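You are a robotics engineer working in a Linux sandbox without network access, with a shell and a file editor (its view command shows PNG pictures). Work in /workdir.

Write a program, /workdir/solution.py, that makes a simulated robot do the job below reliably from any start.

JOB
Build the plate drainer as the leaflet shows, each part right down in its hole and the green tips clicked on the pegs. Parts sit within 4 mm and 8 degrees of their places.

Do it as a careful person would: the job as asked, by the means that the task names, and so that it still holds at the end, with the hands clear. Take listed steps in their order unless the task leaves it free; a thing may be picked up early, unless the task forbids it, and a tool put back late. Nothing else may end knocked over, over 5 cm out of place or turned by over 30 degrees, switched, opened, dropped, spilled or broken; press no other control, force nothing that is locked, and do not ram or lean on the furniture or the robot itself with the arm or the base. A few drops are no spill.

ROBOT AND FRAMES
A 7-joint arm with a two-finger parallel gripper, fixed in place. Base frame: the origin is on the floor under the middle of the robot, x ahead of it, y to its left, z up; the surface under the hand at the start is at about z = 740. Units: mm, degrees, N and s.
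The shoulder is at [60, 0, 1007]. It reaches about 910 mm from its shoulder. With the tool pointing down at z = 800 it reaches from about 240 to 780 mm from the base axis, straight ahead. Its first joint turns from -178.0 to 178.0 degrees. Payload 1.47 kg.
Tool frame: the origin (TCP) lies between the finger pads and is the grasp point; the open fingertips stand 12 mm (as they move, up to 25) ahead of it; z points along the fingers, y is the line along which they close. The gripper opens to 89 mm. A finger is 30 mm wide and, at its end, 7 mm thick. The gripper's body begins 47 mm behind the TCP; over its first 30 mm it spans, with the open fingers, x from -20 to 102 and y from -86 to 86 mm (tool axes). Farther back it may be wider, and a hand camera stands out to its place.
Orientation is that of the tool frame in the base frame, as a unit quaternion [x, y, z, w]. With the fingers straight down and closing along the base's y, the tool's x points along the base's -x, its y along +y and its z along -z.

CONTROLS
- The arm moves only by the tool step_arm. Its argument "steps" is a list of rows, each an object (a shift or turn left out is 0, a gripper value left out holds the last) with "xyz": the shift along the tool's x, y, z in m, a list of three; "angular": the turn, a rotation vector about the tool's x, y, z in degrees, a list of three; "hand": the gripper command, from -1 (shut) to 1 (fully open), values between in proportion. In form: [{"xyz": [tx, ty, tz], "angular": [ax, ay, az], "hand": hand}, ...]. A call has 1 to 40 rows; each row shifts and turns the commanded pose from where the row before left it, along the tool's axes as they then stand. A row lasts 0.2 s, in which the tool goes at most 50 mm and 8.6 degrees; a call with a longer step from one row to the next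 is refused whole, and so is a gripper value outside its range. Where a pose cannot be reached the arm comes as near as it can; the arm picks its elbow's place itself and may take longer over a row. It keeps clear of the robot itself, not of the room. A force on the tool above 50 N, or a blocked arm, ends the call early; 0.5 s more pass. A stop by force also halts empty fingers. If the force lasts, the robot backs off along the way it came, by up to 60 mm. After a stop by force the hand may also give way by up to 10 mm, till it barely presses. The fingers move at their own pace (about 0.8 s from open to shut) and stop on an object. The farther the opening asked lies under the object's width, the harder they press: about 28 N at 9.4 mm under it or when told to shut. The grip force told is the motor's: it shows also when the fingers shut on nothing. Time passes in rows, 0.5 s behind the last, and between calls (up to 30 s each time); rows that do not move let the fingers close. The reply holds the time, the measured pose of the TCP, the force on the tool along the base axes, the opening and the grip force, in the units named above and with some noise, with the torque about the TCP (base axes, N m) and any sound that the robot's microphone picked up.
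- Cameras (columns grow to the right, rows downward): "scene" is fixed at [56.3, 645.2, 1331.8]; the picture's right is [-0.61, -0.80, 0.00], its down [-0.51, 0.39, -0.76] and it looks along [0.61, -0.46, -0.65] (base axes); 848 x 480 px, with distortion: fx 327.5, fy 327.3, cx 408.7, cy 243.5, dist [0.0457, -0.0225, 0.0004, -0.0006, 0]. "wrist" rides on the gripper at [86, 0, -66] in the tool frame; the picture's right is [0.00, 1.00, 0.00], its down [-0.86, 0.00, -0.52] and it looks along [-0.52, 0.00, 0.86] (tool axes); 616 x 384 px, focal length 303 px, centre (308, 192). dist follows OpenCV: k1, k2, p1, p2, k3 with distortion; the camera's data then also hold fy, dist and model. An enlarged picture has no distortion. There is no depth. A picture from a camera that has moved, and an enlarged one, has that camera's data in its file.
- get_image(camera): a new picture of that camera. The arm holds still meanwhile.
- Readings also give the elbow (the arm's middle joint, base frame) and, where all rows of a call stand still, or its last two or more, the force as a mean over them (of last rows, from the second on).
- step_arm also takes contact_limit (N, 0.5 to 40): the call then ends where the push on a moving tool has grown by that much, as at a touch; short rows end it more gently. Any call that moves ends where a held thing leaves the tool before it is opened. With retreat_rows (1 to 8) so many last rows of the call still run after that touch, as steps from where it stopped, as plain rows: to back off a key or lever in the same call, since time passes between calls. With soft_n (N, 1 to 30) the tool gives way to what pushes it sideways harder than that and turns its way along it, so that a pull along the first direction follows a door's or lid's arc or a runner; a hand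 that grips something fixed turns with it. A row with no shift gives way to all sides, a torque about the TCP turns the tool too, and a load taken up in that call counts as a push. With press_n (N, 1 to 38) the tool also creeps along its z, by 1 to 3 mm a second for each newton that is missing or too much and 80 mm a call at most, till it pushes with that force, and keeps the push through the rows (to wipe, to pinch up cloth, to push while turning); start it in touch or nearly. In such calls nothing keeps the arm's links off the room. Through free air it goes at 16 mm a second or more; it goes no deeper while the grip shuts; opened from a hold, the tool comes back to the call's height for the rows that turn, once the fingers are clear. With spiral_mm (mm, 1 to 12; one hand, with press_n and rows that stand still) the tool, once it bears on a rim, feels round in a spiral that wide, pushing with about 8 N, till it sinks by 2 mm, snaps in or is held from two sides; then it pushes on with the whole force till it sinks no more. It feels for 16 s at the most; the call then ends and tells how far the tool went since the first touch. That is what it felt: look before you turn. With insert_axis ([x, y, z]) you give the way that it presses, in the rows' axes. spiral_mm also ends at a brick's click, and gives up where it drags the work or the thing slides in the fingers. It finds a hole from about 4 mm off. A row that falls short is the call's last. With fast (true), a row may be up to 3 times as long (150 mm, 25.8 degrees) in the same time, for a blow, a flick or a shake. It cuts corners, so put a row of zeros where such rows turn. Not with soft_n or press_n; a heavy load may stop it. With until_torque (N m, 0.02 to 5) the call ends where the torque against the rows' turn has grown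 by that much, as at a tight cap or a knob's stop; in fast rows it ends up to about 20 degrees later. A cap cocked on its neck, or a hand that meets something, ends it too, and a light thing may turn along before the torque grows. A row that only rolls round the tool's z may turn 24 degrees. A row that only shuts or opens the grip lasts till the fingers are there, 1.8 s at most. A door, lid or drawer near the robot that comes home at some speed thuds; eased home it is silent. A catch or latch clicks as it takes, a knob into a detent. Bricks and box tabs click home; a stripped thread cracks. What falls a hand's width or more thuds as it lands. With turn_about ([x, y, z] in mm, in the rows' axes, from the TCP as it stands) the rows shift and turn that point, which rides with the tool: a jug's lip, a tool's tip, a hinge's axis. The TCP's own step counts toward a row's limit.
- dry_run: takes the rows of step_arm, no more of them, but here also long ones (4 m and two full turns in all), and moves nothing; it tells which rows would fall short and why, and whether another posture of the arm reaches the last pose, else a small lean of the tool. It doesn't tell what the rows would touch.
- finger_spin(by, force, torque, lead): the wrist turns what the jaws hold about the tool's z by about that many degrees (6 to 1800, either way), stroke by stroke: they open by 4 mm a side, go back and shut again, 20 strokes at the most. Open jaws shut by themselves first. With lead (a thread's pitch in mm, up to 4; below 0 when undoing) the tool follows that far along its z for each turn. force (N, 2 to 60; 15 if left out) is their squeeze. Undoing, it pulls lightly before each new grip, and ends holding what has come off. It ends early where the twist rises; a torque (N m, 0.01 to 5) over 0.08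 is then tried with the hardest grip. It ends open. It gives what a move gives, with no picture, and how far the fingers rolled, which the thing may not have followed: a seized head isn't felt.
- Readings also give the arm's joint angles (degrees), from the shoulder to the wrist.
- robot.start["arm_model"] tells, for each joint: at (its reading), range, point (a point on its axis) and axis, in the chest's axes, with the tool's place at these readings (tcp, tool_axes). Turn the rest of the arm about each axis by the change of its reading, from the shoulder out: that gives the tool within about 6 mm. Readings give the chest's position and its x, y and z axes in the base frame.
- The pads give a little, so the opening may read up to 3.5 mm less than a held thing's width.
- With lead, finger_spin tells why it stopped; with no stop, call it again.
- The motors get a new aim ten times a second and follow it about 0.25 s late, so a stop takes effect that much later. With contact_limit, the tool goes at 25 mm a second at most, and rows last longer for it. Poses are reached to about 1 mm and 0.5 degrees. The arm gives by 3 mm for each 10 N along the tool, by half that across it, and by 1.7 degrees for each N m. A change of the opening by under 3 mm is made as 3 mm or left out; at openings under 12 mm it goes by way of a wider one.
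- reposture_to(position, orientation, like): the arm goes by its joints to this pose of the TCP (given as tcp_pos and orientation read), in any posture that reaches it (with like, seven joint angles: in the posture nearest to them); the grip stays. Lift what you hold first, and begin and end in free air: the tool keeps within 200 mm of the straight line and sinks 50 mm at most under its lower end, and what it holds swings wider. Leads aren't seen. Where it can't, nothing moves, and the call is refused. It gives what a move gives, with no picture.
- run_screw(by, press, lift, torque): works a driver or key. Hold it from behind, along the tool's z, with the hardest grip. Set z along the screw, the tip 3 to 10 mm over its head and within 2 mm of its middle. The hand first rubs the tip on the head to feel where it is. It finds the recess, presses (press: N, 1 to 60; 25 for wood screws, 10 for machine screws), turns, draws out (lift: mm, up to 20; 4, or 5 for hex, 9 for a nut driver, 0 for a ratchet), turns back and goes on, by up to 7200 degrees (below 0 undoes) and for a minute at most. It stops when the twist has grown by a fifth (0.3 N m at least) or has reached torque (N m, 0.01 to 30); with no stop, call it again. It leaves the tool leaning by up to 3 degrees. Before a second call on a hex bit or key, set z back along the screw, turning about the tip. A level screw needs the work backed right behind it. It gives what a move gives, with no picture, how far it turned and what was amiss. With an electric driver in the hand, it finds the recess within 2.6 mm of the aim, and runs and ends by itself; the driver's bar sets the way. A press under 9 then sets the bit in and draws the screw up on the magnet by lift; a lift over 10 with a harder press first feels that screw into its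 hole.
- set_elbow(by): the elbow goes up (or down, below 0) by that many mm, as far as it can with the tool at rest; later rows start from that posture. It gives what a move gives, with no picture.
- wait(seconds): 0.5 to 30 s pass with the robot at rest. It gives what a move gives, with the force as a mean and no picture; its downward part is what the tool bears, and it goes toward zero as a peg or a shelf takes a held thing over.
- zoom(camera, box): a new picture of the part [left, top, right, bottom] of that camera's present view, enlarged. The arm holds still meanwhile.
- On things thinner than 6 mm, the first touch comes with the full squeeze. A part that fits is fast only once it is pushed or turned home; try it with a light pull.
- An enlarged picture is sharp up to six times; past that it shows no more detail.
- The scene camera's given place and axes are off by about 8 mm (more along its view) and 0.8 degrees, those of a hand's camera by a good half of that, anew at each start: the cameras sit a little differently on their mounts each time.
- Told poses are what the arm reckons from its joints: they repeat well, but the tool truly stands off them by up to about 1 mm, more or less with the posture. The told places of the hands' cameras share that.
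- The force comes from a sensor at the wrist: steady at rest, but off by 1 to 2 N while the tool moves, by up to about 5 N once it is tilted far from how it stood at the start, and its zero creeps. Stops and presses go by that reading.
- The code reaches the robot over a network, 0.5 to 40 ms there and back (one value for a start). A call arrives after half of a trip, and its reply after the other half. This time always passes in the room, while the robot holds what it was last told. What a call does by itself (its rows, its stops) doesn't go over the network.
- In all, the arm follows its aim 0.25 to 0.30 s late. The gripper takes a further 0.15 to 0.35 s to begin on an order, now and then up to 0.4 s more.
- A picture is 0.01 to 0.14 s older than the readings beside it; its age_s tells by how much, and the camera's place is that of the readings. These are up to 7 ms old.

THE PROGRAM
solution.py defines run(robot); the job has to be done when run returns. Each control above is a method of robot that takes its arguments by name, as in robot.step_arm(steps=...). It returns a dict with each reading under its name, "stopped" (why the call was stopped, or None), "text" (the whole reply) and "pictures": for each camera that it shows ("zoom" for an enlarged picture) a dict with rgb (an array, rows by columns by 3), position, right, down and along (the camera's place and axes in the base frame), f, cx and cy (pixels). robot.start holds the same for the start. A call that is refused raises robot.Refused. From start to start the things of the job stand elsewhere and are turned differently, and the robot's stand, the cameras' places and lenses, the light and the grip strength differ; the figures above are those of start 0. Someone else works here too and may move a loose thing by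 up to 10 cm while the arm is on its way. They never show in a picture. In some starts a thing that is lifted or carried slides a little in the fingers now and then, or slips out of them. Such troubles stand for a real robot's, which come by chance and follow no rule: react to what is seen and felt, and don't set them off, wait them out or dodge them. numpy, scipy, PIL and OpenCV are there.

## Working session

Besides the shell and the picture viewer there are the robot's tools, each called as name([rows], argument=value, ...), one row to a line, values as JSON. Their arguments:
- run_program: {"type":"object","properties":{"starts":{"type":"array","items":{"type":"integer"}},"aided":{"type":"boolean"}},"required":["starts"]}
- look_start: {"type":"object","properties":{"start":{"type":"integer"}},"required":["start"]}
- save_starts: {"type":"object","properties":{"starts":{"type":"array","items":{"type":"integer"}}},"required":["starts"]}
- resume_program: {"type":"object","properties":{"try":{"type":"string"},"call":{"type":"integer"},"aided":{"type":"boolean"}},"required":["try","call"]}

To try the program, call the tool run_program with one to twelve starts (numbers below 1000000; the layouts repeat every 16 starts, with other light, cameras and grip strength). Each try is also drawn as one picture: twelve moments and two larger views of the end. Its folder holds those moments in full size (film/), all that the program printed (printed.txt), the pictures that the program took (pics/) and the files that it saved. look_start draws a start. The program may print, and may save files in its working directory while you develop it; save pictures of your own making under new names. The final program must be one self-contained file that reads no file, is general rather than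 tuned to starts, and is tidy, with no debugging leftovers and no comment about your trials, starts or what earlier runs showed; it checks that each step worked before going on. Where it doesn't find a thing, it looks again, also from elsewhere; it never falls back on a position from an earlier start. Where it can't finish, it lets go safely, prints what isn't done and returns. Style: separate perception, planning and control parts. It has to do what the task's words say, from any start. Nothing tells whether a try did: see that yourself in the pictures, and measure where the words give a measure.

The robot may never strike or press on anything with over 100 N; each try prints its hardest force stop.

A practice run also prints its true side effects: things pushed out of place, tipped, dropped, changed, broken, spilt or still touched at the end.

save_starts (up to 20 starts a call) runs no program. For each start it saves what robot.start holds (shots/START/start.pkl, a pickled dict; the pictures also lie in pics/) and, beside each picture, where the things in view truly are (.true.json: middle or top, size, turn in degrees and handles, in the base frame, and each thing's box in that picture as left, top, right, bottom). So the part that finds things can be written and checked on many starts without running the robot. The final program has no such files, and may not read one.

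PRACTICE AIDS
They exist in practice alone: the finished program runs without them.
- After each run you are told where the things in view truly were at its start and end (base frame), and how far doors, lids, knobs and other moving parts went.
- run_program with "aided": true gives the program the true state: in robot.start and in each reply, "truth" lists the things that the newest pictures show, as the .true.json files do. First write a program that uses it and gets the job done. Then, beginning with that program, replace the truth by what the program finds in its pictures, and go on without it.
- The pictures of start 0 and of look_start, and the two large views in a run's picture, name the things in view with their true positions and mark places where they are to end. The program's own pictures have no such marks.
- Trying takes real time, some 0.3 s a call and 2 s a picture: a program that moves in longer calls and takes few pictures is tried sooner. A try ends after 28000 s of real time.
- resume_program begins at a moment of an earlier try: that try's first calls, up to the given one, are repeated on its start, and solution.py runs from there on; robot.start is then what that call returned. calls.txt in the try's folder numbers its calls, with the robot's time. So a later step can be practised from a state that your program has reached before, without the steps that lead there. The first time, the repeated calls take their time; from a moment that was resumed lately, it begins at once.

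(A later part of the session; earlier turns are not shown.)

```bash
cd /workdir && cat src/40_planning.py
```

```text
# =============================================================================
# Planning
# =============================================================================

STAND_OFF = 70.0
LOOK_GAP = 24.0  # how high a part is held over its seat, for the camera to see both
EASY, AWKWARD, LAST_RESORT = 3.0, 7.0, 35.0


class Kinematics:
    """The arm's joints, to tell beforehand which poses it reaches at ease."""

    def __init__(self, start):
        model, chest = start["arm_model"], pose_from(start["chest axes"], start["chest position"])
        self.zero, self.limits = np.array(model["at"]), np.array(model["range"])
        self.points = place(chest, model["point"])
        self.axes = unit(np.array(model["axis"]) @ chest[:3, :3].T)
        self.home = chest @ pose_from(model["tool_axes"], model["tcp"])
        self.shoulder = self.points[0]

    def forward(self, joints):
        """The tool's poses, and the joints' axes and points."""
        moved, axes, points = np.tile(np.eye(4), (len(joints), 1, 1)), [], []
        for axis, point, angles in zip(self.axes, self.points, (joints - self.zero).T):
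            axes.append(moved[:, :3, :3] @ axis)
            points.append(place(moved, point))
            moved = moved @ shift(point) @ turn(axis, angles) @ shift(-point)
        return moved @ self.home, np.stack(axes, 1), np.stack(points, 1)

    def bearing(self, tools):
        return heading(origin(tools) - self.shoulder)

    def twist(self, tools):
        """How far the hand is turned from having its camera outward."""
        return wrap(yaw_and_lean(tools)[0] - self.bearing(tools))

    def solve(self, tools):
        """Joint angles with the elbow up, the strain of each posture (inf: out of reach), and
        balls round the forearm."""
        joints = np.tile([0.0, 10, 0, 100, 0, 80, 0], (len(tools), 1))
        joints[:, 0], joints[:, 6] = self.bearing(tools), -self.twist(tools)
        for step in range(30):
            poses, axes, points = self.forward(joints)
            miss = np.hstack([(origin(tools) - origin(poses)) / 5, turn_of(tools @ inverse(poses))])
            slopes = np.concatenate([np.radians(np.cross(axes, origin(poses)[:, None] - points)) / 5, axes], 2)
            elbow_up = np.eye(7)[2] * (0.01 if step < 20 else 0.0)
            matrix = slopes @ np.swapaxes(slopes, 1, 2) + np.diag(elbow_up + (0.02 if step < 8 else 0.002))
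            change = np.linalg.solve(matrix, slopes @ miss[..., None] - (elbow_up * joints)[..., None])[..., 0]
            joints += change / np.maximum(1, abs(change).max(1, keepdims=True) / 25)
            joints = np.clip(joints, self.limits[:, 0] + 4, self.limits[:, 1] - 4)
            joints[:, 3] = np.clip(joints[:, 3], 34, 168)
        strain = (np.maximum(0, 55 - joints[:, 3]) / 10 + np.maximum(0, joints[:, 3] - 150) / 10
                  + np.maximum(0, abs(joints[:, 6]) - 110) / 25 + np.maximum(0, abs(joints[:, 4]) - 60) / 40
                  + np.maximum(0, 25 - joints[:, 5]) / 25 + abs(joints[:, 2]) / 40)
        strain[length(miss) > 0.3] = np.inf
        forearm = np.stack([points[:, 4] + (points[:, 3] - points[:, 4]) * share for share in (0, 0.2, 0.4)], 1)
        return joints, strain, forearm


def yaw_and_lean(tools):
    """A tool's orientation as a heading with the fingers down, then a lean (a rotation vector)."""
    lean = swing(-Z, axis_z(tools))
    return heading((turn(-lean) @ tools)[..., :3, 0]), lean


def tool_poses(positions, yaws, leans):
    return shift(positions) @ turn(leans) @ turn(Z, yaws) @ DOWN


def straight(start, goal, step=45.0, spin=None):
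    """Poses along a straight way, without the first. The hand turns by spin, else the short way."""
    (yaw, lean), (last_yaw, last_lean) = yaw_and_lean(start), yaw_and_lean(goal)
    spin = wrap(last_yaw - yaw) if spin is None else spin
    way = origin(goal) - origin(start)
    count = int(max(length(way) / step, (abs(spin) + length(last_lean - lean)) / 8.0)) + 1
    shares = np.arange(1, count + 1)[:, None] / count
    return tool_poses(origin(start) + shares * way, yaw + shares[:, 0] * spin, lean + shares * (last_lean - lean))


def looking_at(target, distances, yaws, tilts):
    """Tool poses that have the target in the middle of what the camera sees beyond the fingers."""
    tools = turn(Z, yaws) @ DOWN @ turn(Y, tilts)
    spots = np.asarray(distances, float)[..., None] * unit(np.array([0, -0.16, 1.0]))
    return shift(target - origin(tools @ CAMERA_IN_TOOL @ shift(spots))) @ tools


def box_edges(boxes, step):
    points = []
    for low, high in boxes:
        grid = lattice(*[span(a, b, step) for a, b in zip(low, high)])
        points.append(grid[(np.isclose(grid, low) | np.isclose(grid, high)).sum(1) >= 2])
    return np.vstack(points)


class Slab:
    """A box-shaped obstacle."""

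    def __init__(self, pose, low, high):
        self.pose, self.low, self.high = pose, np.array(low, float), np.array(high, float)

    def distance(self, points):
        return box_distance(place(inverse(self.pose), points), self.low, self.high)

    def seam(self):
        """Balls along the edges on which it stands, where a thin shadow runs."""
        corners = lattice(*zip(self.low[:2], self.high[:2]), self.low[2:])[[0, 1, 3, 2, 0]]
        return balls_along(place(self.pose, corners), 1.5)


class Part:
    """One part: where it is, and the seat it has been put in. A stray has fallen or been moved."""

    def __init__(self, kind, pose, stray=False):
        self.kind, self.pose, self.seat = kind, pose, None
        self.stray, self.seen_closely = stray, False

    @property
    def upright(self):
        return axis_z(self.pose)[2] > 0.9

    @property
    def in_holder(self):
        return self.kind in HELD_UPRIGHT and self.upright

    @property
    def middle(self):
        return place(self.pose, self.kind.middle)

    def balls(self):
        return np.column_stack([place(self.pose, self.kind.balls[:, :3]), self.kind.balls[:, 3]])


def balls_of(parts):
    return np.vstack([np.zeros((0, 4))] + [part.balls() for part in parts])


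class Room:
    """What is known of the table and the things on it."""

    def __init__(self, kinematics, level):
        self.kinematics = kinematics
        self.board = None
        self.table_level = level
        self.supports, self.fixtures, self.parts = [], [], []
        self.column = Slab(shift(kinematics.shoulder), (-85, -85, -400), (85, 85, 90))

    def slabs(self):
        table = Slab(np.eye(4), (-3000, -3000, 0), (3000, 3000, self.table_level))
        return [table, self.column] + self.supports + self.fixtures

    def level_at(self, points):
        """The height of what a thing at these places would rest on."""
        levels = np.full(points.shape[:-1], self.table_level)
        for slab in self.supports:
            local = place(inverse(slab.pose), points)[..., :2]
            inside = ((local > slab.low[:2]) & (local < slab.high[:2])).all(-1)
            levels = np.where(inside, np.maximum(levels, slab.pose[2, 3] + slab.high[2]), levels)
        return levels

    def settled(self, kind, pose):
        """The pose raised out of its support, into which a fit may reach a little."""
        balls = Part(kind, pose).balls()
        depths = self.level_at(balls[:, :3]) - balls[:, 2] + balls[:, 3]
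        return shift(depths[depths < 7].max(initial=0) * Z) @ pose

    def laid_flat(self, kind, pose):
        """A hoop's pose made flat on its support, if it is nearly so; else None."""
        centres, middle = place(pose, kind.balls[:, :3]), place(pose, kind.middle)
        levels, normal = self.level_at(centres), pose[:3, 1] * np.sign(pose[2, 1])
        if np.ptp(levels) > 1 or (centres[:, 2] - levels).max() > 11:
            return None
        return shift((*middle[:2], levels[0] + WIRE / 2)) @ turn(swing(normal, Z)) @ shift(-middle) @ pose

    def spots(self, centre, radius, step):
        """Places round the centre at which a thing may rest; near a step, on both levels."""
        offsets = lattice(span(-radius, radius, step), span(-radius, radius, step), [0])
        spots = centre + offsets[length(offsets) <= radius]
        levels = self.level_at(spots + circle(step + 4, 0, 6)[:, None])
        low, high = (np.column_stack([spots[:, :2], level]) for level in (levels.min(0), levels.max(0)))
        return np.vstack([low, high[high[:, 2] > low[:, 2]]])

    def perches(self):
        """Poses of a tip that hangs cocked on the top of a seated peg."""
        tops = [part.pose @ shift((PEG.height - 4) * Z) for part in self.parts if part.seat and part.kind is PEG]
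        near, leans = (-4, 0, 4), span(-45, 45, 15)
        return np.reshape([variants(top, top, near, near, near, leans, leans) for top in tops], (-1, 4, 4))

    def roominess(self, spots, but):
        """How far round each spot the ground is level and bare. The table ends soon behind the mat's near side."""
        balls = self.balls(but)
        gaps = [(length(spots[:, None, :2] - balls[:, :2]) - balls[:, 3]).min(1, initial=np.inf)]
        gaps += [slab.distance(spots + 10 * Z) for slab in self.fixtures]
        gaps += [abs(box_distance(place(inverse(slab.pose), spots)[:, :2], slab.low[:2], slab.high[:2]))
                 for slab in self.supports]
        return np.min(gaps + [place(inverse(self.supports[0].pose), spots)[:, 0] + MAT_HALF[0]], axis=0)

    def move_board(self, pose):
        """The board has been pushed, and with it all that is seated."""
        for part in self.parts:
            if part.seat:
                part.pose = pose @ inverse(self.board) @ part.pose
        self.board = self.supports[1].pose = pose

    def is_taken(self, kind, pose):
        """Whether a part at this pose would lie in a known one that it could be mistaken for."""
        balls = Part(kind, pose).balls()
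        others = balls_of(part for part in self.parts if kind.colour in (None, part.kind.colour))
        gaps = length(balls[:, None, :3] - others[:, :3]) - balls[:, 3:] - others[:, 3]
        return (gaps < -4).any() or (gaps < 3).any(1).mean() > 0.5

    def balls(self, but=None):
        return balls_of(part for part in self.parts if part is not but)

    def hand_clearance(self, tools, opening, but=None):
        """The least gap between the hand and everything else. All but the pads count 3 mm larger."""
        boxes = np.concatenate([finger_boxes(opening), BODY_BOXES])
        boxes[2:] += np.array([[-3.0], [3.0]])
        points = place(tools, np.vstack([box_edges(boxes[:2], 8.0), box_edges(boxes[2:], 40.0)]))
        gaps = np.min([slab.distance(points).min(-1) for slab in self.slabs()], axis=0)
        balls = self.balls(but)
        balls = balls[length(balls[:, None, :3] - origin(tools)).min(1) < 220]
        if len(balls):
            local = place(inverse(tools), balls[:, :3])
            for low, high in boxes:
                gaps = np.minimum(gaps, (box_distance(local, low, high) - balls[:, 3]).min(-1))
        return gaps

    def ball_clearance(self, centres, radii, but=None):
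        """The least gap between each set of balls and everything else."""
        gaps = np.min([(slab.distance(centres) - radii).min(-1) for slab in self.slabs()], axis=0)
        balls = self.balls(but)
        for index, some in enumerate(centres):
            near = balls[length(balls[:, :3] - some.mean(0)) < 150]
            if len(near):
                gaps[index] = min(gaps[index], ((length(near[:, None, :3] - some) - radii).T - near[:, 3]).min())
        return gaps

    def clearance(self, tools, opening, held, in_tool):
        """The least gap between the hand, with the part that it may hold, and everything else."""
        gaps = self.hand_clearance(tools, opening, held)
        if held:
            centres = place(tools @ in_tool, held.kind.balls[:, :3])
            gaps = np.minimum(gaps, self.ball_clearance(centres, held.kind.balls[:, 3], held))
        return gaps

    def arm_strain(self, tools, but=None):
        """The cost of holding the tool there: inf if it is out of reach or the forearm hits something."""
        _, strain, forearm = self.kinematics.solve(tools)
        strain[self.ball_clearance(forearm, 55.0, but) < 5] = np.inf
        return strain

    def costs(self, ways, opening, but=None, least=0.8):
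        """The cost of each way, given as a few tool poses that must all be free and in reach."""
        costs = np.where((axis_z(ways[:, 0])[:, 2] < 0.1) & (abs(self.kinematics.twist(ways[:, 0])) < 165),
                         0.0, np.inf)
        for stage in range(ways.shape[1]):
            open_ = np.isfinite(costs)
            if open_.any():
                gaps = self.hand_clearance(shift(1.5 * Z) @ ways[open_, stage], opening, but)
                costs[open_] += np.where(gaps < least, np.inf, np.maximum(0, 8 - gaps) / 8)
        open_ = np.isfinite(costs)
        if open_.any():
            strain = self.arm_strain(ways[open_].reshape(-1, 4, 4), but)
            costs[open_] += strain.reshape(-1, ways.shape[1]).max(1)
        return costs

    def way_out(self, tool, opening, held, in_tool):
        """The shift that draws a part out of its holder, or from among what it lies in, so that it can be lifted."""
        if held.in_holder:
            return 30 * axis_z(held.pose)

        def freedom(way):
            path = np.vstack([span(0.1, 1, 0.07)[:, None] * way, way + np.outer(span(6, 90, 6), Z)])
            return min(0.5, self.clearance(shift(path) @ tool, opening, held, in_tool).min()) - length(way[:2]) / 100

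        if freedom(30 * Z) > 0:
            return 30 * Z
        directions = np.vstack([circle(1, 1.5, 8), circle(1, 0.4, 12), np.outer((1, -1), axis_z(held.pose))])
        return max([30 * Z] + [reach * way for way in unit(directions) for reach in (25, 50, 90) if way[2] > -0.1],
                   key=freedom)

    def route(self, start, twist, goal, opening, held=None, in_tool=None):
        """The lowest free way from start to goal, as legs of tool poses; or None."""
        kinematics = self.kinematics
        spin = kinematics.twist(goal) - twist + wrap(kinematics.bearing(goal) - kinematics.bearing(start))

        def raised(pose, level, inward):
            toward = (kinematics.shoulder - origin(pose)) * (1, 1, 0)
            return shift(Z * max(0, level - pose[2, 3]) + unit(toward) * inward * (length(toward) > 550)) @ pose

        at_ends = self.clearance(np.stack([start, goal]), opening, held, in_tool)
        levels = min(start[2, 3], goal[2, 3]) + np.arange(0, 330, 30)
        # Away from the two ends the gap has to widen: briskly, if there is such a way.
        for widening, level, inward in lattice((0.2, 0.02), levels, (0, 90)):
            first, last = raised(start, level, inward), raised(goal, level, inward)
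            poses = np.concatenate([straight(start, first, 12.0), straight(first, last, 20.0, spin),
                                    straight(last, goal, 12.0)])
            ways = length(origin(poses) - origin(np.stack([start, goal]))[:, None])
            slack = 0.5 if widening > 0.1 else np.maximum(0.5, at_ends - 2)
            needed = np.minimum(12, ((at_ends - slack)[:, None] + widening * ways).min(0))
            ahead = (ways[0] > 70) & (abs(kinematics.twist(poses)) < 165)
            if ((self.clearance(poses, opening, held, in_tool) >= needed).all()
                    and np.isfinite(self.arm_strain(np.r_[poses[ahead][::2], [goal]], held)).all()):
                legs = [straight(start, first), straight(first, last, spin=spin), straight(last, goal)]
                return [leg for leg, (a, b) in zip(legs, ((start, first), (first, last), (last, goal)))
                        if not np.allclose(a, b)]
        return None

    def viewpoint(self, tool, target, distance, opening, earlier=(), axis=None):
        """A tool pose from which the camera sees the target: near the present one, but from
        another direction than the earlier ones, and along the axis if there is one."""
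        yaws, tilts, ranges = lattice(np.arange(0, 360, 20), (-30, -15, 0, 15, 30), (distance, distance + 70)).T
        tools = looking_at(target, ranges, yaws, tilts)
        sights = target - origin(tools @ CAMERA_IN_TOOL)
        costs = (self.costs(tools[:, None], opening, least=25.0) + (ranges - distance) / 70
                 + abs(self.kinematics.twist(tools) - self.kinematics.twist(tool)) / 120 + abs(tilts - 5) / 60)
        for eye in earlier:
            costs += np.maximum(0, 35 - angle_between(sights, target - eye)) / 6
        if axis is not None:
            costs += 15 * np.maximum(0, 0.7 - abs(unit(sights) @ axis))
        return tools[costs.argmin()] if np.isfinite(costs.min()) else None


class Plan:
    """How a part is picked up; with a stopover, it is put down there to be taken anew."""

    def __init__(self, cost=np.inf, grasp=None, tool=None):
        self.cost, self.grasp, self.tool, self.stopover = cost, grasp, tool, None


class Planner:
    """Chooses how to hold one part; it shuns the tool poses at which picking up has failed."""

    def __init__(self, room, part, failed=()):
        self.room, self.part, self.failed, self.known = room, part, failed, {}

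    def hold(self, pose, grasp, lift=40.0, least=0.8):
        """The cheapest way to have the part at that pose in this grasp, lift included."""
        key = (pose.tobytes(), grasp)
            room, kind = self.room, self.part.kind
            tools = pose @ kind.spins @ grasp.pose
            ways = np.stack([tools, tools @ shift(-35 * Z), tools @ shift(-STAND_OFF * Z), shift(lift * Z) @ tools], 1)
            costs = room.costs(ways, grasp.opening, self.part, least)
            for tool in self.failed:
                miss = inverse(tool) @ tools
                costs += 3.0 * ((length(origin(miss)) < 12) & (length(turn_of(miss)) < 25))
            eyes = origin(ways[:, -1] @ CAMERA_IN_TOOL)
            for foot in place(pose, kind.feet) + (lift - LOOK_GAP) * Z:
                sights = foot + span(0.1, 0.9, 0.05)[:, None] * (eyes - foot)[:, None]
                costs += 1.0 * (room.ball_clearance(sights, 5.0, self.part) < 0)
            self.known[key] = Plan(costs.min(), grasp, tools[costs.argmin()])

    def carry(self, start, goal, lift=40.0, seating=False):
        """The cheapest grasp that suits both poses."""
        best = Plan()
        for grasp in self.part.kind.grasps:
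            cost = grasp.cost + seating * grasp.poor_view
            if cost < best.cost:
                pick = self.hold(start, grasp)
                if cost + pick.cost < best.cost:
                    cost += pick.cost + self.hold(goal, grasp, lift).cost
                    best = Plan(cost, grasp, pick.tool) if cost < best.cost else best
        return best

    def free_spots(self, roomy):
        """A few places on the mat or beyond its ends: in easy reach, and if possible so many mm clear all round."""
        room, mat = self.room, self.room.supports[0]
        spots = place(mat.pose, lattice(span(-120, 120, 12), span(-600, 600, 12), [0]))
        spots[:, 2] = room.level_at(spots)
        spots = spots[spots[:, 2] < mat.pose[2, 3] + 1]
        reach = length((spots - room.kinematics.shoulder)[:, :2])
        costs = (abs(reach - 500) / 100 + length(spots - self.part.middle) / 600
                 + np.maximum(0, roomy - room.roominess(spots, self.part)) / 10)
        for _ in range(5):
            spot = spots[costs.argmin()]
            costs[length(spots - spot) < 110] = np.inf
            yield spot

    def resting_on(self, spot, poses):
        """The poses, shifted to rest with their lowest point on the spot, as far as it has room for them."""
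        kind = self.part.kind
        for pose in poses:
            lowest = (place(pose, kind.balls[:, :3])[:, 2] - kind.balls[:, 3]).min()
            pose = shift(spot - (*place(pose, kind.middle)[:2], lowest)) @ pose
            if (self.room.roominess(place(pose, kind.balls[:, :3]), self.part) > kind.balls[:, 3] + 3).all():
                yield pose

    def asides(self, pose):
        """Poses on free spots for a part that hangs at that pose, and may topple when it is let go."""
        for spot in self.free_spots(self.part.kind.height):
            yield from self.resting_on(spot, turn(Z, (0, 60, -60, 120, -120)) @ pose)

    def plan(self, home, lift):
        part, kind = self.part, self.part.kind
        if kind is PEG and not part.upright:
            ends = part.pose, part.pose @ kind.inverted
            part.pose = min(ends, key=lambda pose: self.carry(pose, home, lift).cost)
        best = self.carry(part.pose, home, lift, seating=True)
        stances = [kind.standing] * (kind not in HELD_UPRIGHT) + list(turn(Z, np.arange(0, 360, 45)) @ kind.lying)
        for index, spot in enumerate(self.free_spots(kind.size + 5)):
            if best.cost < (2.5 if index else 1) * AWKWARD:
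                break
            for stopover in self.resting_on(spot, stances):
                cost = self.carry(stopover, home, lift, seating=True).cost
                if cost < best.cost - AWKWARD / 2:
                    # Fingers that reach under a thin part have to let go of it a little above the mat.
                    stopover = shift((0, 0, 0 if kind.round else 9)) @ stopover
                    first = self.carry(part.pose, stopover)
                    if cost + first.cost < best.cost:
                        best, first.stopover = first, stopover
                        best.cost += cost
        # Wherever it topples from a free spot, it will be easier to take than here.
        for stopover in self.asides(part.pose) if best.grasp is None else ():
            best = self.carry(part.pose, stopover)
            if best.grasp:
                best.stopover, best.cost = stopover, best.cost + LAST_RESORT
                break
        return best
```

```bash
cd /workdir && cat src/50_control.py src/60_job.py
```

```text
# =============================================================================
# Control
# =============================================================================

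GIVE = 0.7  # mm that the arm yields to each newton, pressing down


class Arm:
    """Moves the tool and the fingers, and keeps track of the commanded pose."""

    def __init__(self, robot):
        self.robot, self.reply = robot, robot.start
        self.aim, self.snaps, self.unloaded = self.pose, 0, 0.0

    @property
    def pose(self):
        pose = shift(self.reply["tcp_pos"])
        pose[:3, :3] = Rotation.from_quat(self.reply["orientation"]).as_matrix()
        return pose

    @property
    def opening(self):
        return self.reply["width"]

    def step(self, rows, **options):
        self.reply = self.robot.step_arm(steps=rows, **options)
        self.snaps += "snap" in (self.reply.get("heard") or "")
        return not self.reply["stopped"]

    def is_at(self, goal):
        miss = inverse(goal) @ self.pose
        return length(origin(miss)) < 4 and length(turn_of(miss)) < 2

    def follow(self, poses, **options):
        """Goes through the poses; False if something stopped the arm."""
        moves = inverse(np.concatenate([self.aim[None], poses[:-1]])) @ poses
        rows = [{"xyz": (origin(move) / 1000).tolist(), "angular": turn_of(move).tolist()} for move in moves]
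        for first in range(0, len(rows), 40):
            if not self.step(rows[first:first + 40], **options):
                self.aim = self.pose
                return False
        # The commanded pose isn't told; lean the reckoning of it toward the readings.
        miss = inverse(poses[-1]) @ self.pose
        share = 0.3 if length(origin(miss)) < 1.5 else 1.0
        self.aim = poses[-1] @ shift(share * origin(miss)) @ turn(share * turn_of(miss))
        return True

    def move(self, goal, step=45.0, **options):
        return self.follow(straight(self.aim, goal, step), **options)

    def reposture(self, goal, joints):
        """Takes the posture nearest to these joint angles, if the arm can."""
        try:
            self.reply = self.robot.reposture_to(position=origin(goal).tolist(), like=joints.tolist(),
                                                 orientation=Rotation.from_matrix(goal[:3, :3]).as_quat().tolist())
        except self.robot.Refused:
            self.reply = self.robot.set_elbow(by=200)
        self.aim = self.pose

    def tare(self):
        self.unloaded = self.reply["wrist_force"][2]

    def press(self, force, way):
        """Creeps down till the tool pushes with the force or has gone at least that way."""
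        level, axis = self.pose[2, 3], self.aim[:3, :3].T @ -Z
        for _ in range(4):
            free = self.step([{}] * int(np.clip(5 + way / 2.5, 6, 40)), insert_axis=axis.tolist(),
                             press_n=float(np.clip(force + self.unloaded, 1, 38)))
            push = self.reply["wrist_force"][2] - self.unloaded
            if not free or push > 0.75 * force or level - self.pose[2, 3] > way:
                break
        self.aim = shift((self.pose[2, 3] - GIVE * max(0.0, push) - self.aim[2, 3]) * Z) @ self.aim

    def ease(self):
        """Takes the push off, and with it the bend that it has put into the arm."""
        self.press(1.5, 5.0)

    def grip(self, opening):
        self.step([{"hand": float(np.clip(2 * opening / WIDEST - 1, -1, 1))}])
        return self.opening


class Lost(Trouble):
    """A part isn't where it was thought to be."""

    def __init__(self, part):
        super().__init__(f"the {part.kind.name} was lost")
        self.part = part


class Mover:
    """Moves the hand through the room, with or without a part in it."""

    def __init__(self, robot):
        self.arm = Arm(robot)
        self.kinematics = Kinematics(robot.start)
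        self.room = Room(self.kinematics, TABLE_GUESS)
        self.held = self.grasp = self.in_tool = None

    @property
    def held_pose(self):
        return self.arm.pose @ self.in_tool

    def check_hold(self):
        if self.held and self.arm.reply["stopped"]:
            self.arm.grip(0.0)
        if self.held and self.arm.opening < 0.7 * self.grasp.width:
            part, self.held = self.held, None
            part.pose = self.held_pose
            raise Lost(part)

    def carry(self, goal, step=45.0, **options):
        """A short straight move with a part in the fingers."""
        self.arm.move(goal, step, **options)
        self.check_hold()

    def follow_route(self, goal):
        arm = self.arm
        twist, wrist = self.kinematics.twist(arm.aim), -arm.reply["joint angles"][6]
        legs = self.room.route(arm.aim, wrist + wrap(twist - wrist), goal, arm.opening, self.held, self.in_tool)
        for leg in legs or ():
            arm.follow(leg)
            self.check_hold()
            if not arm.is_at(leg[-1]):
                return False
        return legs is not None

    def straighten(self, allowed):
        """The upper arm winds round as the arm works. Past the allowed angle it is unwound, high over the table."""
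        kinematics = self.kinematics
        if abs(self.arm.reply["joint angles"][2]) > allowed:
            above = shift(kinematics.shoulder) @ turn(Z, kinematics.bearing(self.arm.aim)) @ shift((430, 0, 80)) @ DOWN
            if not self.follow_route(above):
                self.arm.move(shift((above[2, 3] - self.arm.aim[2, 3]) * Z) @ self.arm.aim)
            self.arm.reposture(above, kinematics.solve(above[None])[0][0])
            self.check_hold()

    def try_travel(self, goal):
        """Goes to the goal round all that is in the way; False if the arm finds no way."""
        if self.held is None:
            self.straighten(75)
        if self.follow_route(goal):
            return True
        self.straighten(0)
        return self.follow_route(goal)

    def travel(self, goal):
        if not self.try_travel(goal):
            raise Trouble("the hand finds no way to its goal")


class Camera:
    """The camera on the hand."""

    def __init__(self, robot, arm):
        self.robot, self.arm = robot, arm
        self.error, self.white = np.eye(4), np.ones(3, np.float32)
        self.whole = View(robot.start["pictures"]["wrist"], self, arm.opening)

    def look(self):
        return View(self.robot.get_image(camera="wrist")["pictures"]["wrist"], self, self.arm.opening)

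    def look_at(self, points, margin):
        """An enlarged picture that holds the points and margin mm round them."""
        local = place(inverse(self.arm.pose @ CAMERA_IN_TOOL @ self.error), points)
        pixels, rim = self.whole.pixels(local), margin * self.whole.focal / np.maximum(local[:, 2:], 30)
        size = np.array(self.whole.rgb.shape[1::-1], float)
        low, high = np.clip((pixels - rim).min(0), 0, size), np.clip((pixels + rim).max(0), 0, size)
        share = max(((high - low) / size).max(), 1 / 6)
        if share > 0.9:
            return self.look()
        corner = np.clip((low + high - size * share) / 2, 0, size * (1 - share))
        reply = self.robot.zoom(camera="wrist", box=[round(v) for v in (*corner, *(corner + size * share))])
        return View(reply["pictures"]["zoom"], self, self.arm.opening)


# =============================================================================
# The job
# =============================================================================

TOUCH, FEEL, FIRM_FEEL = 6.0, 4.0, 7.0
PUSHES, CLICK_PUSHES, FINGERTIP_PUSHES = (8.0, 14.0), (14.0, 17.0, 20.0), (16.0, 22.0, 28.0, 34.0)
PROUD = 2.4
# How far to the side of a mouth a part is tried; before each group of tries there is a new look.
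PECKS = [[(0, 0)], [(0, 0)] * 2] + [circle(radius, 0, 3)[:, :2] for radius in (0.7, 1.3, -1.3)]
# Where to look for parts, in the board's frame: the mat's ends, then the rest of the table.
AREAS = [(-10, -320), (-10, 310), (200, -380), (-60, 0), (200, 380), (0, -560), (0, 560)]


class Surveyor(Mover):
    """Carries the camera about and keeps the room's picture up to date."""

    def __init__(self, robot):
        super().__init__(robot)
        self.start = robot.start
        self.camera = Camera(robot, self.arm)

    def look_from_round(self, target, distance, count, margin=None, axis=None):
        """Pictures of the target from so many sides; with an axis, the first looks along it as nearly as it can."""
        views = []
        for _ in range(count):
            tool = self.room.viewpoint(self.arm.aim, target, distance, self.arm.opening,
                                       [origin(view.pose) for view in views], None if views else axis)
            if tool is not None and self.try_travel(tool):
                views.append(self.camera.look_at(target[None], margin) if margin else self.camera.look())
        return views

    def find_board(self):
        room, level = self.room, TABLE_GUESS + MAT_THICKNESS + BOARD_THICKNESS
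        # Until the table has been seen, the hand stays above anything that may stand on it.
        room.fixtures = [Slab(shift((0, 0, level)), (-3000, -3000, -50), (3000, 3000, 110))]
        self.arm.grip(12.0)
        seen = recognise_board(self.camera.whole, level)
        hints = [spot for name in ("wrist", "scene") for spot in wood_centres(self.start["pictures"][name], level)]
        hints += [place(shift(self.kinematics.shoulder * (1, 1, 0)) @ turn(Z, bearing), (470, 0, level))
                  for bearing in (0, 40, 80, 120, -40, -80, -120)]
        while seen is None and hints:
            spot = hints.pop(0)
            if length((spot - self.kinematics.shoulder)[:2]) < 750:
                for view in self.look_from_round(spot, 380, 1):
                    seen = recognise_board(view, level)
        if seen is None:
            raise Trouble("the board was not found")
        board, side, sightings = seen[0], np.sign(self.kinematics.twist(self.arm.aim)), []
        for twist, tilt, distance in ((120, 0, 350), (75, 25, 450), (25, -12, 340), (-15, 20, 260), (-70, 5, 400),
                                      (-20, 0, 380), (20, 15, 300), (50, 0, 400)):
            tool = looking_at(origin(board), distance, self.kinematics.bearing(board) + side * twist, tilt)
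            if len(sightings) < 5 and np.isfinite(room.costs(tool[None, None], 12.0)[0]) and self.try_travel(tool):
                view = self.camera.look()
                seen = recognise_board(view, level)
                sightings += [(view, *seen[1:])] if seen else []
        if len(sightings) < 3:
            raise Trouble("the board's holes show in too few pictures")
        views = [sighting[0] for sighting in sightings]
        self.camera.white = white_of(views)
        room.board = calibrate(sightings, board, self.camera)
        for view in views:
            view.forget()
        return views

    def map_table(self, views):
        """Enters the table, the mat, the board and the leaflet's stand in the room."""
        room, board = self.room, self.room.board
        room.table_level = board[2, 3] - BOARD_THICKNESS - MAT_THICKNESS
        room.supports = [Slab(find_mat(views, board).pose, (*-MAT_HALF, -MAT_THICKNESS), (*MAT_HALF, 0)),
                         Slab(board, (*-BOARD_HALF, -BOARD_THICKNESS), (*BOARD_HALF, 0))]
        room.fixtures += [Slab(board, (left, near, -50), (3000, far, 3000)) for left, near, far in
                          ((WORK_HIGH[0], -3000, 3000), (-3000, -3000, WORK_LOW[1]), (-3000, WORK_HIGH[1], 3000))]
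        leaflet = find_leaflet(views, board)
        if leaflet.quality > GOOD_FIT:
            room.fixtures.append(Slab(leaflet.pose, (-LEAFLET_HALF - 5, -10, -150),
                                      (LEAFLET_HALF + 5, LEAFLET_HEIGHT + 5, 5)))
        else:
            room.fixtures.append(Slab(board, (BOARD_HALF[0] + 45, -250, -50), (500, 250, 260)))

    def missing(self, kind):
        return KIT[kind] - sum(part.kind is kind for part in self.room.parts)

    def is_new(self, fit, least=GOOD_FIT):
        spot = place(inverse(self.room.board) @ fit.pose, fit.kind.middle)[:2]
        return (fit.quality > least and fit.views >= 2 and (spot > WORK_LOW).all() and (spot < WORK_HIGH).all()
                and not self.room.is_taken(fit.kind, fit.pose))

    def spot_parts(self, kind, views, centre, radius, step, in_holder=False):
        """Fits of a kind that stand or lie round the centre, the best first."""
        room = self.room
        spots = room.spots(centre, radius, step * (2 if kind is POT else 1))
        square = heading(room.board[:3, 0]) + np.array([0, 90])
        mat = room.table_level + MAT_THICKNESS
        feet = np.minimum(spots, (np.inf, np.inf, mat)) if kind in HELD_UPRIGHT else spots
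        guesses = resting_poses(kind, views, feet, kind.standing, [0] if kind.round else square)
        floor = mat + HOLDER_HEIGHT if in_holder else None
        if in_holder and not kind.round:
            return find_racked_hoops(views, guesses, floor)
        if not in_holder:
            guesses = np.r_[guesses, resting_poses(kind, views, spots, kind.lying, np.arange(0, 360, 15))]
        return discover(kind, views, guesses, step / (1 if kind is POT else 2), 2 * self.missing(kind) + 2, floor)

    def unexplained(self, views, but=None):
        """The pictures without the other parts and the seams on the table, which all look like wire."""
        balls = np.vstack([self.room.balls(but)] + [slab.seam() for slab in self.room.supports])
        return [view.without(balls) for view in views]

    def spot_strays(self, kind, views, centre, radius):
        """Fits of a kind that lie any way at all round the centre, as after a fall; the best first."""
        if len(views) < 2:
            return []
        low, high = centre - radius - 60, centre + radius + 60
        low[2], high[2] = self.room.table_level - 6, self.room.table_level + 160
        if kind.wire:
            self.follow_leans(views, centre, radius + 80)
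            views = self.unexplained(views)
            guesses = askew_poses(kind, views, low, high)[:40]
            return fit_wires(kind, views, guesses) if len(guesses) else []
        fits = self.spot_parts(kind, views, centre, radius, 6.0)
        if len(kind.shank):
            guesses = askew_poses(kind, [view.without(self.room.balls()) for view in views], low, high)
            fits += discover(kind, views, guesses, 3.5, 4, askew=True)
        if kind is TIP:
            fits += discover(kind, views, self.room.perches(), 2.5, 4, askew=True)
        return sorted(fits, key=lambda fit: -fit.quality)

    def follow_leans(self, views, centre, radius, but=None):
        """Hoops have play in their holes: notes how those round the centre lean now."""
        for part in self.room.parts:
            if part is not but and part.in_holder and part.kind.wire and length((part.middle - centre)[:2]) < radius:
                fit = fit_in_holder(part.kind, views, part.pose)
                part.pose = fit.pose if fit.quality > GOOD_FIT + 0.1 else part.pose

    def survey(self):
        room = self.room
        self.map_table(self.find_board())
        seen = {}
        for kind in (PEG, INSERT, POT, TIP, LOW_HOOP):
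            for area in AREAS if kind.round else AREAS[1::-1] + AREAS[2:]:
                if self.missing(kind):
                    centre = place(room.board, (*area, 0))
                    if area not in seen:
                        seen[area] = self.look_from_round(centre, 380, 3)
                    radius = 300 if kind.round else 170
                    for fit in self.spot_parts(kind, seen[area], centre, radius, 6.0, kind in HELD_UPRIGHT):
                        if self.missing(fit.kind) and (self.is_new(fit) or not kind.round):
                            room.parts.append(Part(fit.kind, fit.pose))
        # Now that it is known what stands on the table, the hand may go down between.
        del room.fixtures[0]
        for part in room.parts:
            if part.in_holder and part.kind is PEG:
                foot = shift(origin(part.pose)) @ turn(Z, heading(room.board[:3, 0]))
                room.fixtures.append(Slab(foot, (-11, -11, 0), (11, 11, HOLDER_HEIGHT)))
        racked = np.array([part.pose for part in room.parts if part.in_holder and not part.kind.round])
        if len(racked):
            rack = shift((*origin(racked).mean(0)[:2], room.table_level + MAT_THICKNESS)) @ turn(Z, heading(racked[:, :3, 0].mean(0)))
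            room.supports.append(Slab(rack, (*-RACK_HALF, 0), (*RACK_HALF, HOLDER_HEIGHT)))

    def hunt(self, kind, near):
        """Looks for a missing part, first near a place and then all over the table."""
        room = self.room
        centres = [near] + sorted(place(room.board, [(*area, 0) for area in AREAS]), key=lambda c: length(c - near))
        for index, centre in enumerate(centres):
            centre, radius = np.array([*centre[:2], room.board[2, 3]]), 220 if index else 170
            views, seen = self.look_from_round(centre, 380 if index else 340, 5 if kind.wire else 3), {}
            for fit in self.spot_strays(kind, views, centre, radius):
                part = Part(kind, fit.pose, stray=True)
                if (self.is_new(fit, FAIR_FIT) and len(seen) < 3 and max(seen.values(), default=0) < CLEAR_FIT
                        and all(length(part.middle - other.middle) > 15 for other in seen)):
                    seen[part] = self.inspect(part, views)
            if max(seen.values(), default=0) > GOOD_FIT:
                room.parts.append(max(seen, key=seen.get))
                return

    def track_board(self, views):
        """Follows the board if the pictures show that it has been pushed; tells whether it has."""
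        board = self.room.board
        fit, unmoved = find_board_again(views, board), refine(BOARD, views, board, (0.5, 0.5, 0.3, 0.01, 0.01, 0.1))
        pushed = fit.quality > max(GOOD_FIT, unmoved.quality + 0.1)
        if pushed:
            self.room.move_board(fit.pose)
        return pushed

    def relocate(self, part):
        self.room.parts.remove(part)
        self.track_board(self.look_from_round(origin(self.room.board), 400, 2))
        self.hunt(part.kind, part.middle)

    def fit_fallen_hoop(self, part, views):
        kind, views = part.kind, self.unexplained(views, part)
        fit = fit_wires(kind, views, variants(part.pose, part.pose, (-5, 0, 5), (-5, 0, 5), (-10, 0, 10)))[0]
        flat = self.room.laid_flat(kind, fit.pose)
        return fit if flat is None else fit_wires(kind, views, flat[None], (1, 1, 0, 0, 0, 1))[0]

    def inspect(self, part, earlier=()):
        """Looks closely from several sides at how a part lies; returns the quality of the fit."""
        kind = part.kind
        views = self.look_from_round(part.middle, 220 + kind.size, 4 if kind.wire and not earlier else 2,
                                     kind.size + 20, axis_z(part.pose) if kind.bore else None)
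        if not views:
            return 0.0
        if kind.wire:
            fit = self.fit_fallen_hoop(part, views + list(earlier))
        else:
            fits = self.spot_parts(kind, views, part.middle, 12, 4.0)
            askew = best_fit(kind, views + list(earlier), part.pose[None], 2.5, (5, 5, 5, 8, 8, 8))
            askew = refine(kind, views, askew.pose, (1, 1, 1, 2, 2, 2))
            fit = fits[0] if fits and fits[0].quality > askew.quality - 0.05 else askew
        if is_reversed(kind, views, fit.pose):
            fit = refine(kind, views, fit.pose @ kind.inverted, (2, 2, 1, 2, 2, 2))
        part.pose, part.seen_closely = self.room.settled(kind, fit.pose), True
        return fit.quality if fit.views else 0.0

    def confirm(self, part):
        """Takes a last look at a part from where the hand is, and at the hoops that lean beside it."""
        views = [self.camera.look_at(part.balls()[:, :3], 20.0)]
        self.follow_leans(views, part.middle, 55, part)
        if part.kind.wire and not part.in_holder:
            fit = fit_wires(part.kind, self.unexplained(views, part), part.pose[None], (1, 1, 0, 0, 0, 0.5))[0]
        else:
            fit = (fit_in_holder if part.in_holder else fit_at_rest)(part.kind, views, part.pose)
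        if fit.quality < FAIR_FIT or not fit.views:
            raise Lost(part)
        part.pose = fit.pose
```

```bash
cd /workdir && sed -n 1,330p src/30_perception.py
```

```text
# =============================================================================
# Perception
# =============================================================================

POOR_FIT, FAIR_FIT, GOOD_FIT, CLEAR_FIT = 0.3, 0.45, 0.55, 0.7


class View:
    """A picture from the hand camera. The camera tells how it truly sits on its mount."""

    def __init__(self, picture, camera, opening):
        self.rgb = np.asarray(picture["rgb"], np.float32)
        self.told = pose_from([picture[k] for k in ("right", "down", "along")], picture["position"])
        self.focal = picture["f"]
        self.centre = np.array([picture["cx"], picture["cy"]]) - 0.5
        self.camera, self.opening = camera, opening
        self.kept = {}

    @property
    def pose(self):
        return self.told @ self.camera.error

    def keep(self, key, make):
        if key not in self.kept:
            self.kept[key] = make()

    def forget(self):
        self.kept = {}

    def pixels(self, local):
        return local[..., :2] / np.maximum(local[..., 2:], 1e-3) * self.focal + self.centre

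    def project(self, points):
        return self.pixels(place(inverse(self.pose), points))

    def rays(self, pixels):
        local = np.concatenate([(pixels - self.centre) / self.focal, np.ones(pixels.shape[:-1] + (1,))], -1)
        return local @ self.pose[:3, :3].T

    def on_level(self, pixels, level):
        rays, eye = self.rays(pixels), origin(self.pose)
        return eye + rays * ((level - eye[2]) / np.minimum(rays[..., 2:], -1e-3))

    def sample(self, image, pixels):
        """Nearest values of a picture-sized array."""
        columns = np.clip(pixels[..., 0] + 0.5, 0, image.shape[1] - 1).astype(int)
        rows = np.clip(pixels[..., 1] + 0.5, 0, image.shape[0] - 1).astype(int)
        return image[rows, columns]

    def clear(self):
        """Where the picture shows something other than the fingers."""
        def make():
            mask = np.zeros(self.rgb.shape[:2], np.uint8)
            mask[3:-3, 3:-3] = 1
            for low, high in finger_boxes(self.opening)[:8]:
                corners = lattice(*zip(low - 0.8, high + 0.8))
                pixels = self.pixels(place(inverse(CAMERA_IN_TOOL @ self.camera.error), corners))
                cv2.fillConvexPoly(mask, cv2.convexHull(np.clip(pixels, -9999, 9999).astype(np.int32)), 0)
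            return mask > 0
        return self.keep("clear", make)

    def without(self, balls):
        """The same picture, but blind where it shows these balls."""
        view, mask = copy(self), self.clear().astype(np.uint8)
        local = place(inverse(self.pose), balls[:, :3])
        for pixel, radius, depth in zip(self.pixels(local), balls[:, 3] + 2.5, local[:, 2]):
            if depth > 40:
                cv2.circle(mask, (round(pixel[0]), round(pixel[1])), round(radius * self.focal / depth), 0, -1)
        view.kept = {**self.kept, "clear": mask > 0}
        return view

    def shows(self, points):
        return self.sample(self.clear(), self.project(points))

    def colour(self, name):
        """How much each pixel is of that colour, from 0 to 1."""
        def make():
            return colour_share(cv2.GaussianBlur(self.rgb, (0, 0), 0.8) / self.camera.white, name)
        return self.keep(name, make)

    def slopes(self):
        return self.keep("slopes", lambda: slopes_of(cv2.GaussianBlur(self.rgb, (0, 0), 1.0)))

    def wires(self, finish):
        """How much each pixel stands out as part of something as thin as wire, from 0 to 1. The values
        are complex, with twice the angle of the wire's normal."""
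        def make():
            middle = self.on_level(self.centre - (0, 0.1 * len(self.rgb)), TABLE_GUESS + 40)
            width = WIRE * self.focal / length(middle - origin(self.pose))
            rgb = cv2.GaussianBlur(self.rgb, (0, 0), max(0.6, width / 10))
            disc = cv2.getStructuringElement(cv2.MORPH_ELLIPSE, (2 * int(0.85 * width) + 1,) * 2)
            high, low = (cv2.morphologyEx(rgb, way, disc) for way in (cv2.MORPH_CLOSE, cv2.MORPH_OPEN))
            contrast = ((high - rgb) / 1.5 if finish == "black" else high - low).max(-1) / (high.mean(-1) + 40)
            share = cv2.GaussianBlur(np.clip((contrast - 0.05) / 0.15, 0, 1), (0, 0), width / 4)
            across, down = slopes_of(rgb)
            real, imaginary, power = (cv2.GaussianBlur(part.sum(-1), (0, 0), width / 2) for part in
                                      (across ** 2 - down ** 2, 2 * across * down, across ** 2 + down ** 2))
            return share * (real + 1j * imaginary) / (power + 1e-3)
        return self.keep(finish, make)

    def faintest(self):
        """The least slope that stands out from the grain."""
        return self.keep("faintest", lambda: 0.5 + 2.0 * np.percentile(length(self.slopes()[0][::4, ::4]), 40))

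    def evidence(self, colour, blur):
        """Edge directions as complex numbers, spread over blur pixels.

        Those of a colour point out of it; else their angle is doubled and so has no sign.
        """
        blur = 2 ** (round(2 * np.log2(max(blur, 1.0))) / 2)

        def make():
            if colour:
                across, down = slopes_of(cv2.GaussianBlur(self.colour(colour), (0, 0), blur))
                field = -(across + 1j * down) * 2.8 * blur
            else:
                across, down = self.slopes()
                power = (across ** 2 + down ** 2).sum(-1) + (1.5 * self.faintest()) ** 2
                parts = [cv2.GaussianBlur(part.sum(-1) / power, (0, 0), blur)
                         for part in (across ** 2 - down ** 2, 2 * across * down)]
                field = (parts[0] + 1j * parts[1]) * max(1.0, blur / 2)
            return (field / np.maximum(1, abs(field))).astype(np.complex64)
        return self.keep((colour, blur), make)

    def expect(self, outline, poses, floor=None):
        """Where an outline shows: points in the camera's frame, pixels, normals and weights."""
        to_camera = inverse(self.pose) @ poses
        points, normals, weights = outline.seen_from(origin(inverse(to_camera)))
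        local = place(to_camera, points)
        pixels = self.pixels(local)
        normals = unit(normals @ np.swapaxes(to_camera[..., :2, :3], -1, -2))
        weights = weights * self.sample(self.clear(), pixels)
        if floor is not None:
            weights = weights * (local @ self.pose[2, :3] + self.pose[2, 3] > floor)
        return local, pixels, normals, weights


def slopes_of(image):
    return cv2.Sobel(image, cv2.CV_32F, 1, 0) / 8, cv2.Sobel(image, cv2.CV_32F, 0, 1) / 8


def colour_share(rgb, name):
    red, green, blue = np.moveaxis(rgb, -1, 0)
    if name == "green":
        share = ((green - np.maximum(red, blue)) / (green + 10) - 0.10) / 0.12
    elif name == "brown":
        share = np.minimum(((red - blue) / (red + 20) - 0.17) / 0.06,
                           ((red - green) / (abs(red - blue) + 3) - 0.45) / 0.08)
    else:
        share = np.minimum((red - blue) / (red + 20) - 0.25, (red - green) / (red + 20) - 0.03) / 0.06
    return np.clip(share, 0, 1).astype(np.float32)


def white_of(views):
    """The colour cast, from the greyish pixels."""
    rgb = np.vstack([view.rgb[::4, ::4].reshape(-1, 3) for view in views])
    grey = rgb[(rgb.min(1) > 50) & (rgb.max(1) < 245) & (rgb.min(1) > 0.75 * rgb.max(1))]
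    return np.median(grey / grey.mean(1, keepdims=True), axis=0) if len(grey) else np.ones(3, np.float32)


# ---- the board, and the camera's seat on its mount

def wood_centres(picture, level):
    """Where the patches of wood in any camera's picture lie at that level, the largest first."""
    wood = colour_share(np.asarray(picture["rgb"], np.float32), "wood") > 0.5
    _, _, stats, centres = cv2.connectedComponentsWithStats(
        cv2.morphologyEx(wood.astype(np.uint8), cv2.MORPH_OPEN, np.ones((5, 5))))
    found = []
    for index in 1 + np.argsort(-stats[1:, cv2.CC_STAT_AREA])[:3]:
        right, down = (centres[index] - (picture["cx"], picture["cy"])) / picture["f"]
        ray = np.array([right, down, 1.0]) @ np.array([picture[k] for k in ("right", "down", "along")])
        if ray[2] < -0.2 and stats[index, cv2.CC_STAT_AREA] > 400:
            found.append(picture["position"] + ray * (level - picture["position"][2]) / ray[2])
    return found


def hole_spots(view, level):
    """Middles of the small dark spots in wood, in pixels."""
    size = 2 * int(10 * view.focal / (origin(view.pose)[2] - level)) + 1
    red, wood = view.rgb[..., 0], view.colour("wood")
    around = cv2.morphologyEx(cv2.GaussianBlur(red, (0, 0), 1.0), cv2.MORPH_CLOSE, np.ones((size, size)))
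    dark = 1 - red / (around + 1)
    count, labels, stats, _ = cv2.connectedComponentsWithStats((dark > 0.35).astype(np.uint8))
    spots = []
    for index in range(1, count):
        left, top, width, height, area = stats[index]
        if (area < 8 or max(width, height) > min(size, 2.5 * min(width, height)) or min(left, top) < 6
                or left + width > red.shape[1] - 6 or top + height > red.shape[0] - 6):
            continue
        window = np.s_[top - 5:top + height + 5, left - 5:left + width + 5]
        spot = cv2.dilate((labels[window] == index).astype(np.uint8), np.ones((5, 5)))
        ring = cv2.dilate(spot, np.ones((5, 5))) > spot
        if wood[window][ring].mean() > 0.9 and dark[window][ring].max() < 0.25:
            moments = cv2.moments(np.clip((dark[window] - 0.1) / 0.4, 0, 1) * spot)
            spots.append((left - 5 + moments["m10"] / moments["m00"], top - 5 + moments["m01"] / moments["m00"]))
    return np.array(spots).reshape(-1, 2)


def recognise_board(view, level):
    """The board's rough pose from its pattern of holes, with the spots seen and the holes that
    they are; or None."""
    spots = hole_spots(view, level)
    if len(spots) < 12:
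        return None
    points = view.on_level(spots, level)
    steps = points[:, None] - points
    gaps = length(steps) + 1e6 * np.eye(len(points))
    pitch = np.median(gaps.min(1))
    if abs(pitch - 30) > 8:
        return None
    eye = origin(view.pose)
    points = eye + (points - eye) * 30 / pitch
    rows = np.degrees(np.angle(np.exp(2j * np.radians(heading(steps[abs(gaps - pitch) < 3]))).sum())) / 2
    poses = np.concatenate([shift((points[:, None] - place(facing, HOLES)).reshape(-1, 3)) @ facing
                            for facing in turn(Z, [rows - 90, rows + 90])])
    misses = length(place(poses, HOLES)[:, :, None] - points)
    best = np.minimum(misses.min(-1), 7).sum(1).argmin()
    found = misses[best].min(-1) < 7
    if found.sum() < 13 or found[-4:].sum() < 2:
        return None
    return poses[best], spots[misses[best].argmin(-1)[found]], HOLES[found]


def calibrate(sightings, board, camera):
    """Fits the camera's seat and the board's pose to the holes seen; returns the board's pose."""
    # The unknowns: the camera's error, the board's, and that of the arm's reckoning in each view.
    spreads = np.array([(5, 5, 8, 0.7, 0.7, 0.7), (50, 50, 50, 0.02, 0.02, 10)]
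                       + [(0.5, 0.5, 0.5, 0.08, 0.08, 0.08)] * len(sightings))

    def motions(values):
        values = values.reshape(-1, 6) * spreads
        return shift(values[:, :3]) @ turn(values[:, 3:])

    def misses(values):
        error, board_error, *view_errors = motions(values)
        found = [view.pixels(place(inverse(view.told @ error @ slack) @ board @ board_error, holes)) - spots
                 for (view, spots, holes), slack in zip(sightings, view_errors)]
        return np.r_[np.concatenate(found).ravel() / 0.2, values]

    solution = least_squares(misses, np.zeros(spreads.size), loss="soft_l1", f_scale=3.0)
    if np.median(abs(solution.fun)) > 3:
        raise Trouble("the pictures of the board do not agree")
    camera.error, board_error = motions(solution.x)[:2]
    return board @ board_error


# ---- fitting outlines to pictures

class Fit:
    """A fitted pose; quality is the share of the outline that lies on edges."""

    def __init__(self, kind, pose, quality, views):
        self.kind, self.pose, self.quality, self.views = kind, pose, quality, views


def agreement(kind, views, poses, blur, floor=None):
    """How well each of many poses fits the pictures, to within about blur mm."""
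    scores = []
    for some in np.array_split(poses, 1 + len(poses) // 2000):
        total, seen = 0.0, kind.rough.weight.sum() / 3
        for view in views:
            local, pixels, normals, weights = view.expect(kind.rough, some, floor)
            if weights.any():
                scale = view.focal / np.median(local[..., 2][weights > 0])
                facing = (normals[..., 0] - 1j * normals[..., 1]) ** (1 if kind.colour else 2)
                found = view.sample(view.evidence(kind.colour, blur * scale), pixels)
                total = total + (weights * (found * facing).real).sum(-1)
                seen = seen + weights.sum(-1)
        scores.append(np.broadcast_to(total / seen, len(some)))
    return np.concatenate(scores)


def match_edges(kind, view, pose, reach, floor):
    """Looks for an edge across each sample of the outline.

    Returns the samples, the normals of the planes of sight through the edges found (both in
    the base frame), the samples' weights, whether an edge was found, and mm to a pixel.
    """
    local, pixels, normals, weights = view.expect(kind.outline, pose, floor)
    local, pixels, normals, weights = (values[weights > 0] for values in (local, pixels, normals, weights))
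    if len(local) < 8:
        return None
    scale = np.median(local[:, 2]) / view.focal
    width = max(reach / scale, 1.5)
    count = int(2 * width) + 6
    offsets = np.arange(-count, count + 1) / 2
    grid = (pixels[:, None] + offsets[:, None] * normals[:, None]).astype(np.float32)

    def profile(image):
        return cv2.remap(image, grid, None, cv2.INTER_LINEAR, borderMode=cv2.BORDER_REPLICATE)

    across, down = map(profile, view.slopes())
    a, b = normals[:, 0, None, None], normals[:, 1, None, None]
    slope, aslant = across * a + down * b, length(down * a - across * b)
    strength = length(slope)
    merit = np.sqrt(strength) * (strength > np.maximum(view.faintest(), 1.5 * aslant))
    if kind.colour == "green":
        share = profile(view.colour("green"))
        change = np.roll(share, 5, 1) - np.roll(share, -5, 1)
        merit = merit * change * (change > 0.25)
    peak = (strength >= np.roll(strength, 1, 1)) & (strength > np.roll(strength, -1, 1))
    merit = merit * peak * (abs(offsets) <= width) * np.exp(-(offsets / width) ** 2)
    rows, best = np.arange(len(local)), np.clip(merit.argmax(1), 1, len(offsets) - 2)
    before, at, after = (strength[rows, best + i] for i in (-1, 0, 1))
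    offset = offsets[best] + 0.25 * (after - before) / np.maximum(2 * at - before - after, 1e-6)
    found = merit.max(1) > 0
    edges = (pixels + (offset * found)[:, None] * normals - view.centre) / view.focal
    planes = unit(np.column_stack([normals, -(normals * edges).sum(1)]))
    return place(view.pose, local), planes @ view.pose[:3, :3].T, weights, found, scale


def colour_support(kind, views, pose, floor):
    """Up to 1 as the pictures show the kind's colour along the part's axis."""
    if not kind.colour:
        return 1.0
    points = place(pose, along(kind.marks, 4.0)[0])
    points = points[points[:, 2] > (floor or 0)]
    shares = np.concatenate([view.sample(view.colour(kind.colour), view.project(points))[view.shows(points)]
                             for view in views])
    return min(1.0, (shares.sum() + 0.5) / (0.5 * len(shares) + 0.5))


def refine(kind, views, pose, spread, frame=None, prior=None, floor=None, reaches=(3.0, 2.0, 1.2, 0.8)):
    """Draws a pose onto the edges. It may leave the prior by about spread: three shifts and
    three turns in the given frame (if none, level axes through the part's middle)."""
    prior = pose if prior is None else prior
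    frame = shift(place(prior, kind.middle)) if frame is None else frame
    stiffness = 1 / np.array(spread, float) ** 2
    for reach in reaches:
```

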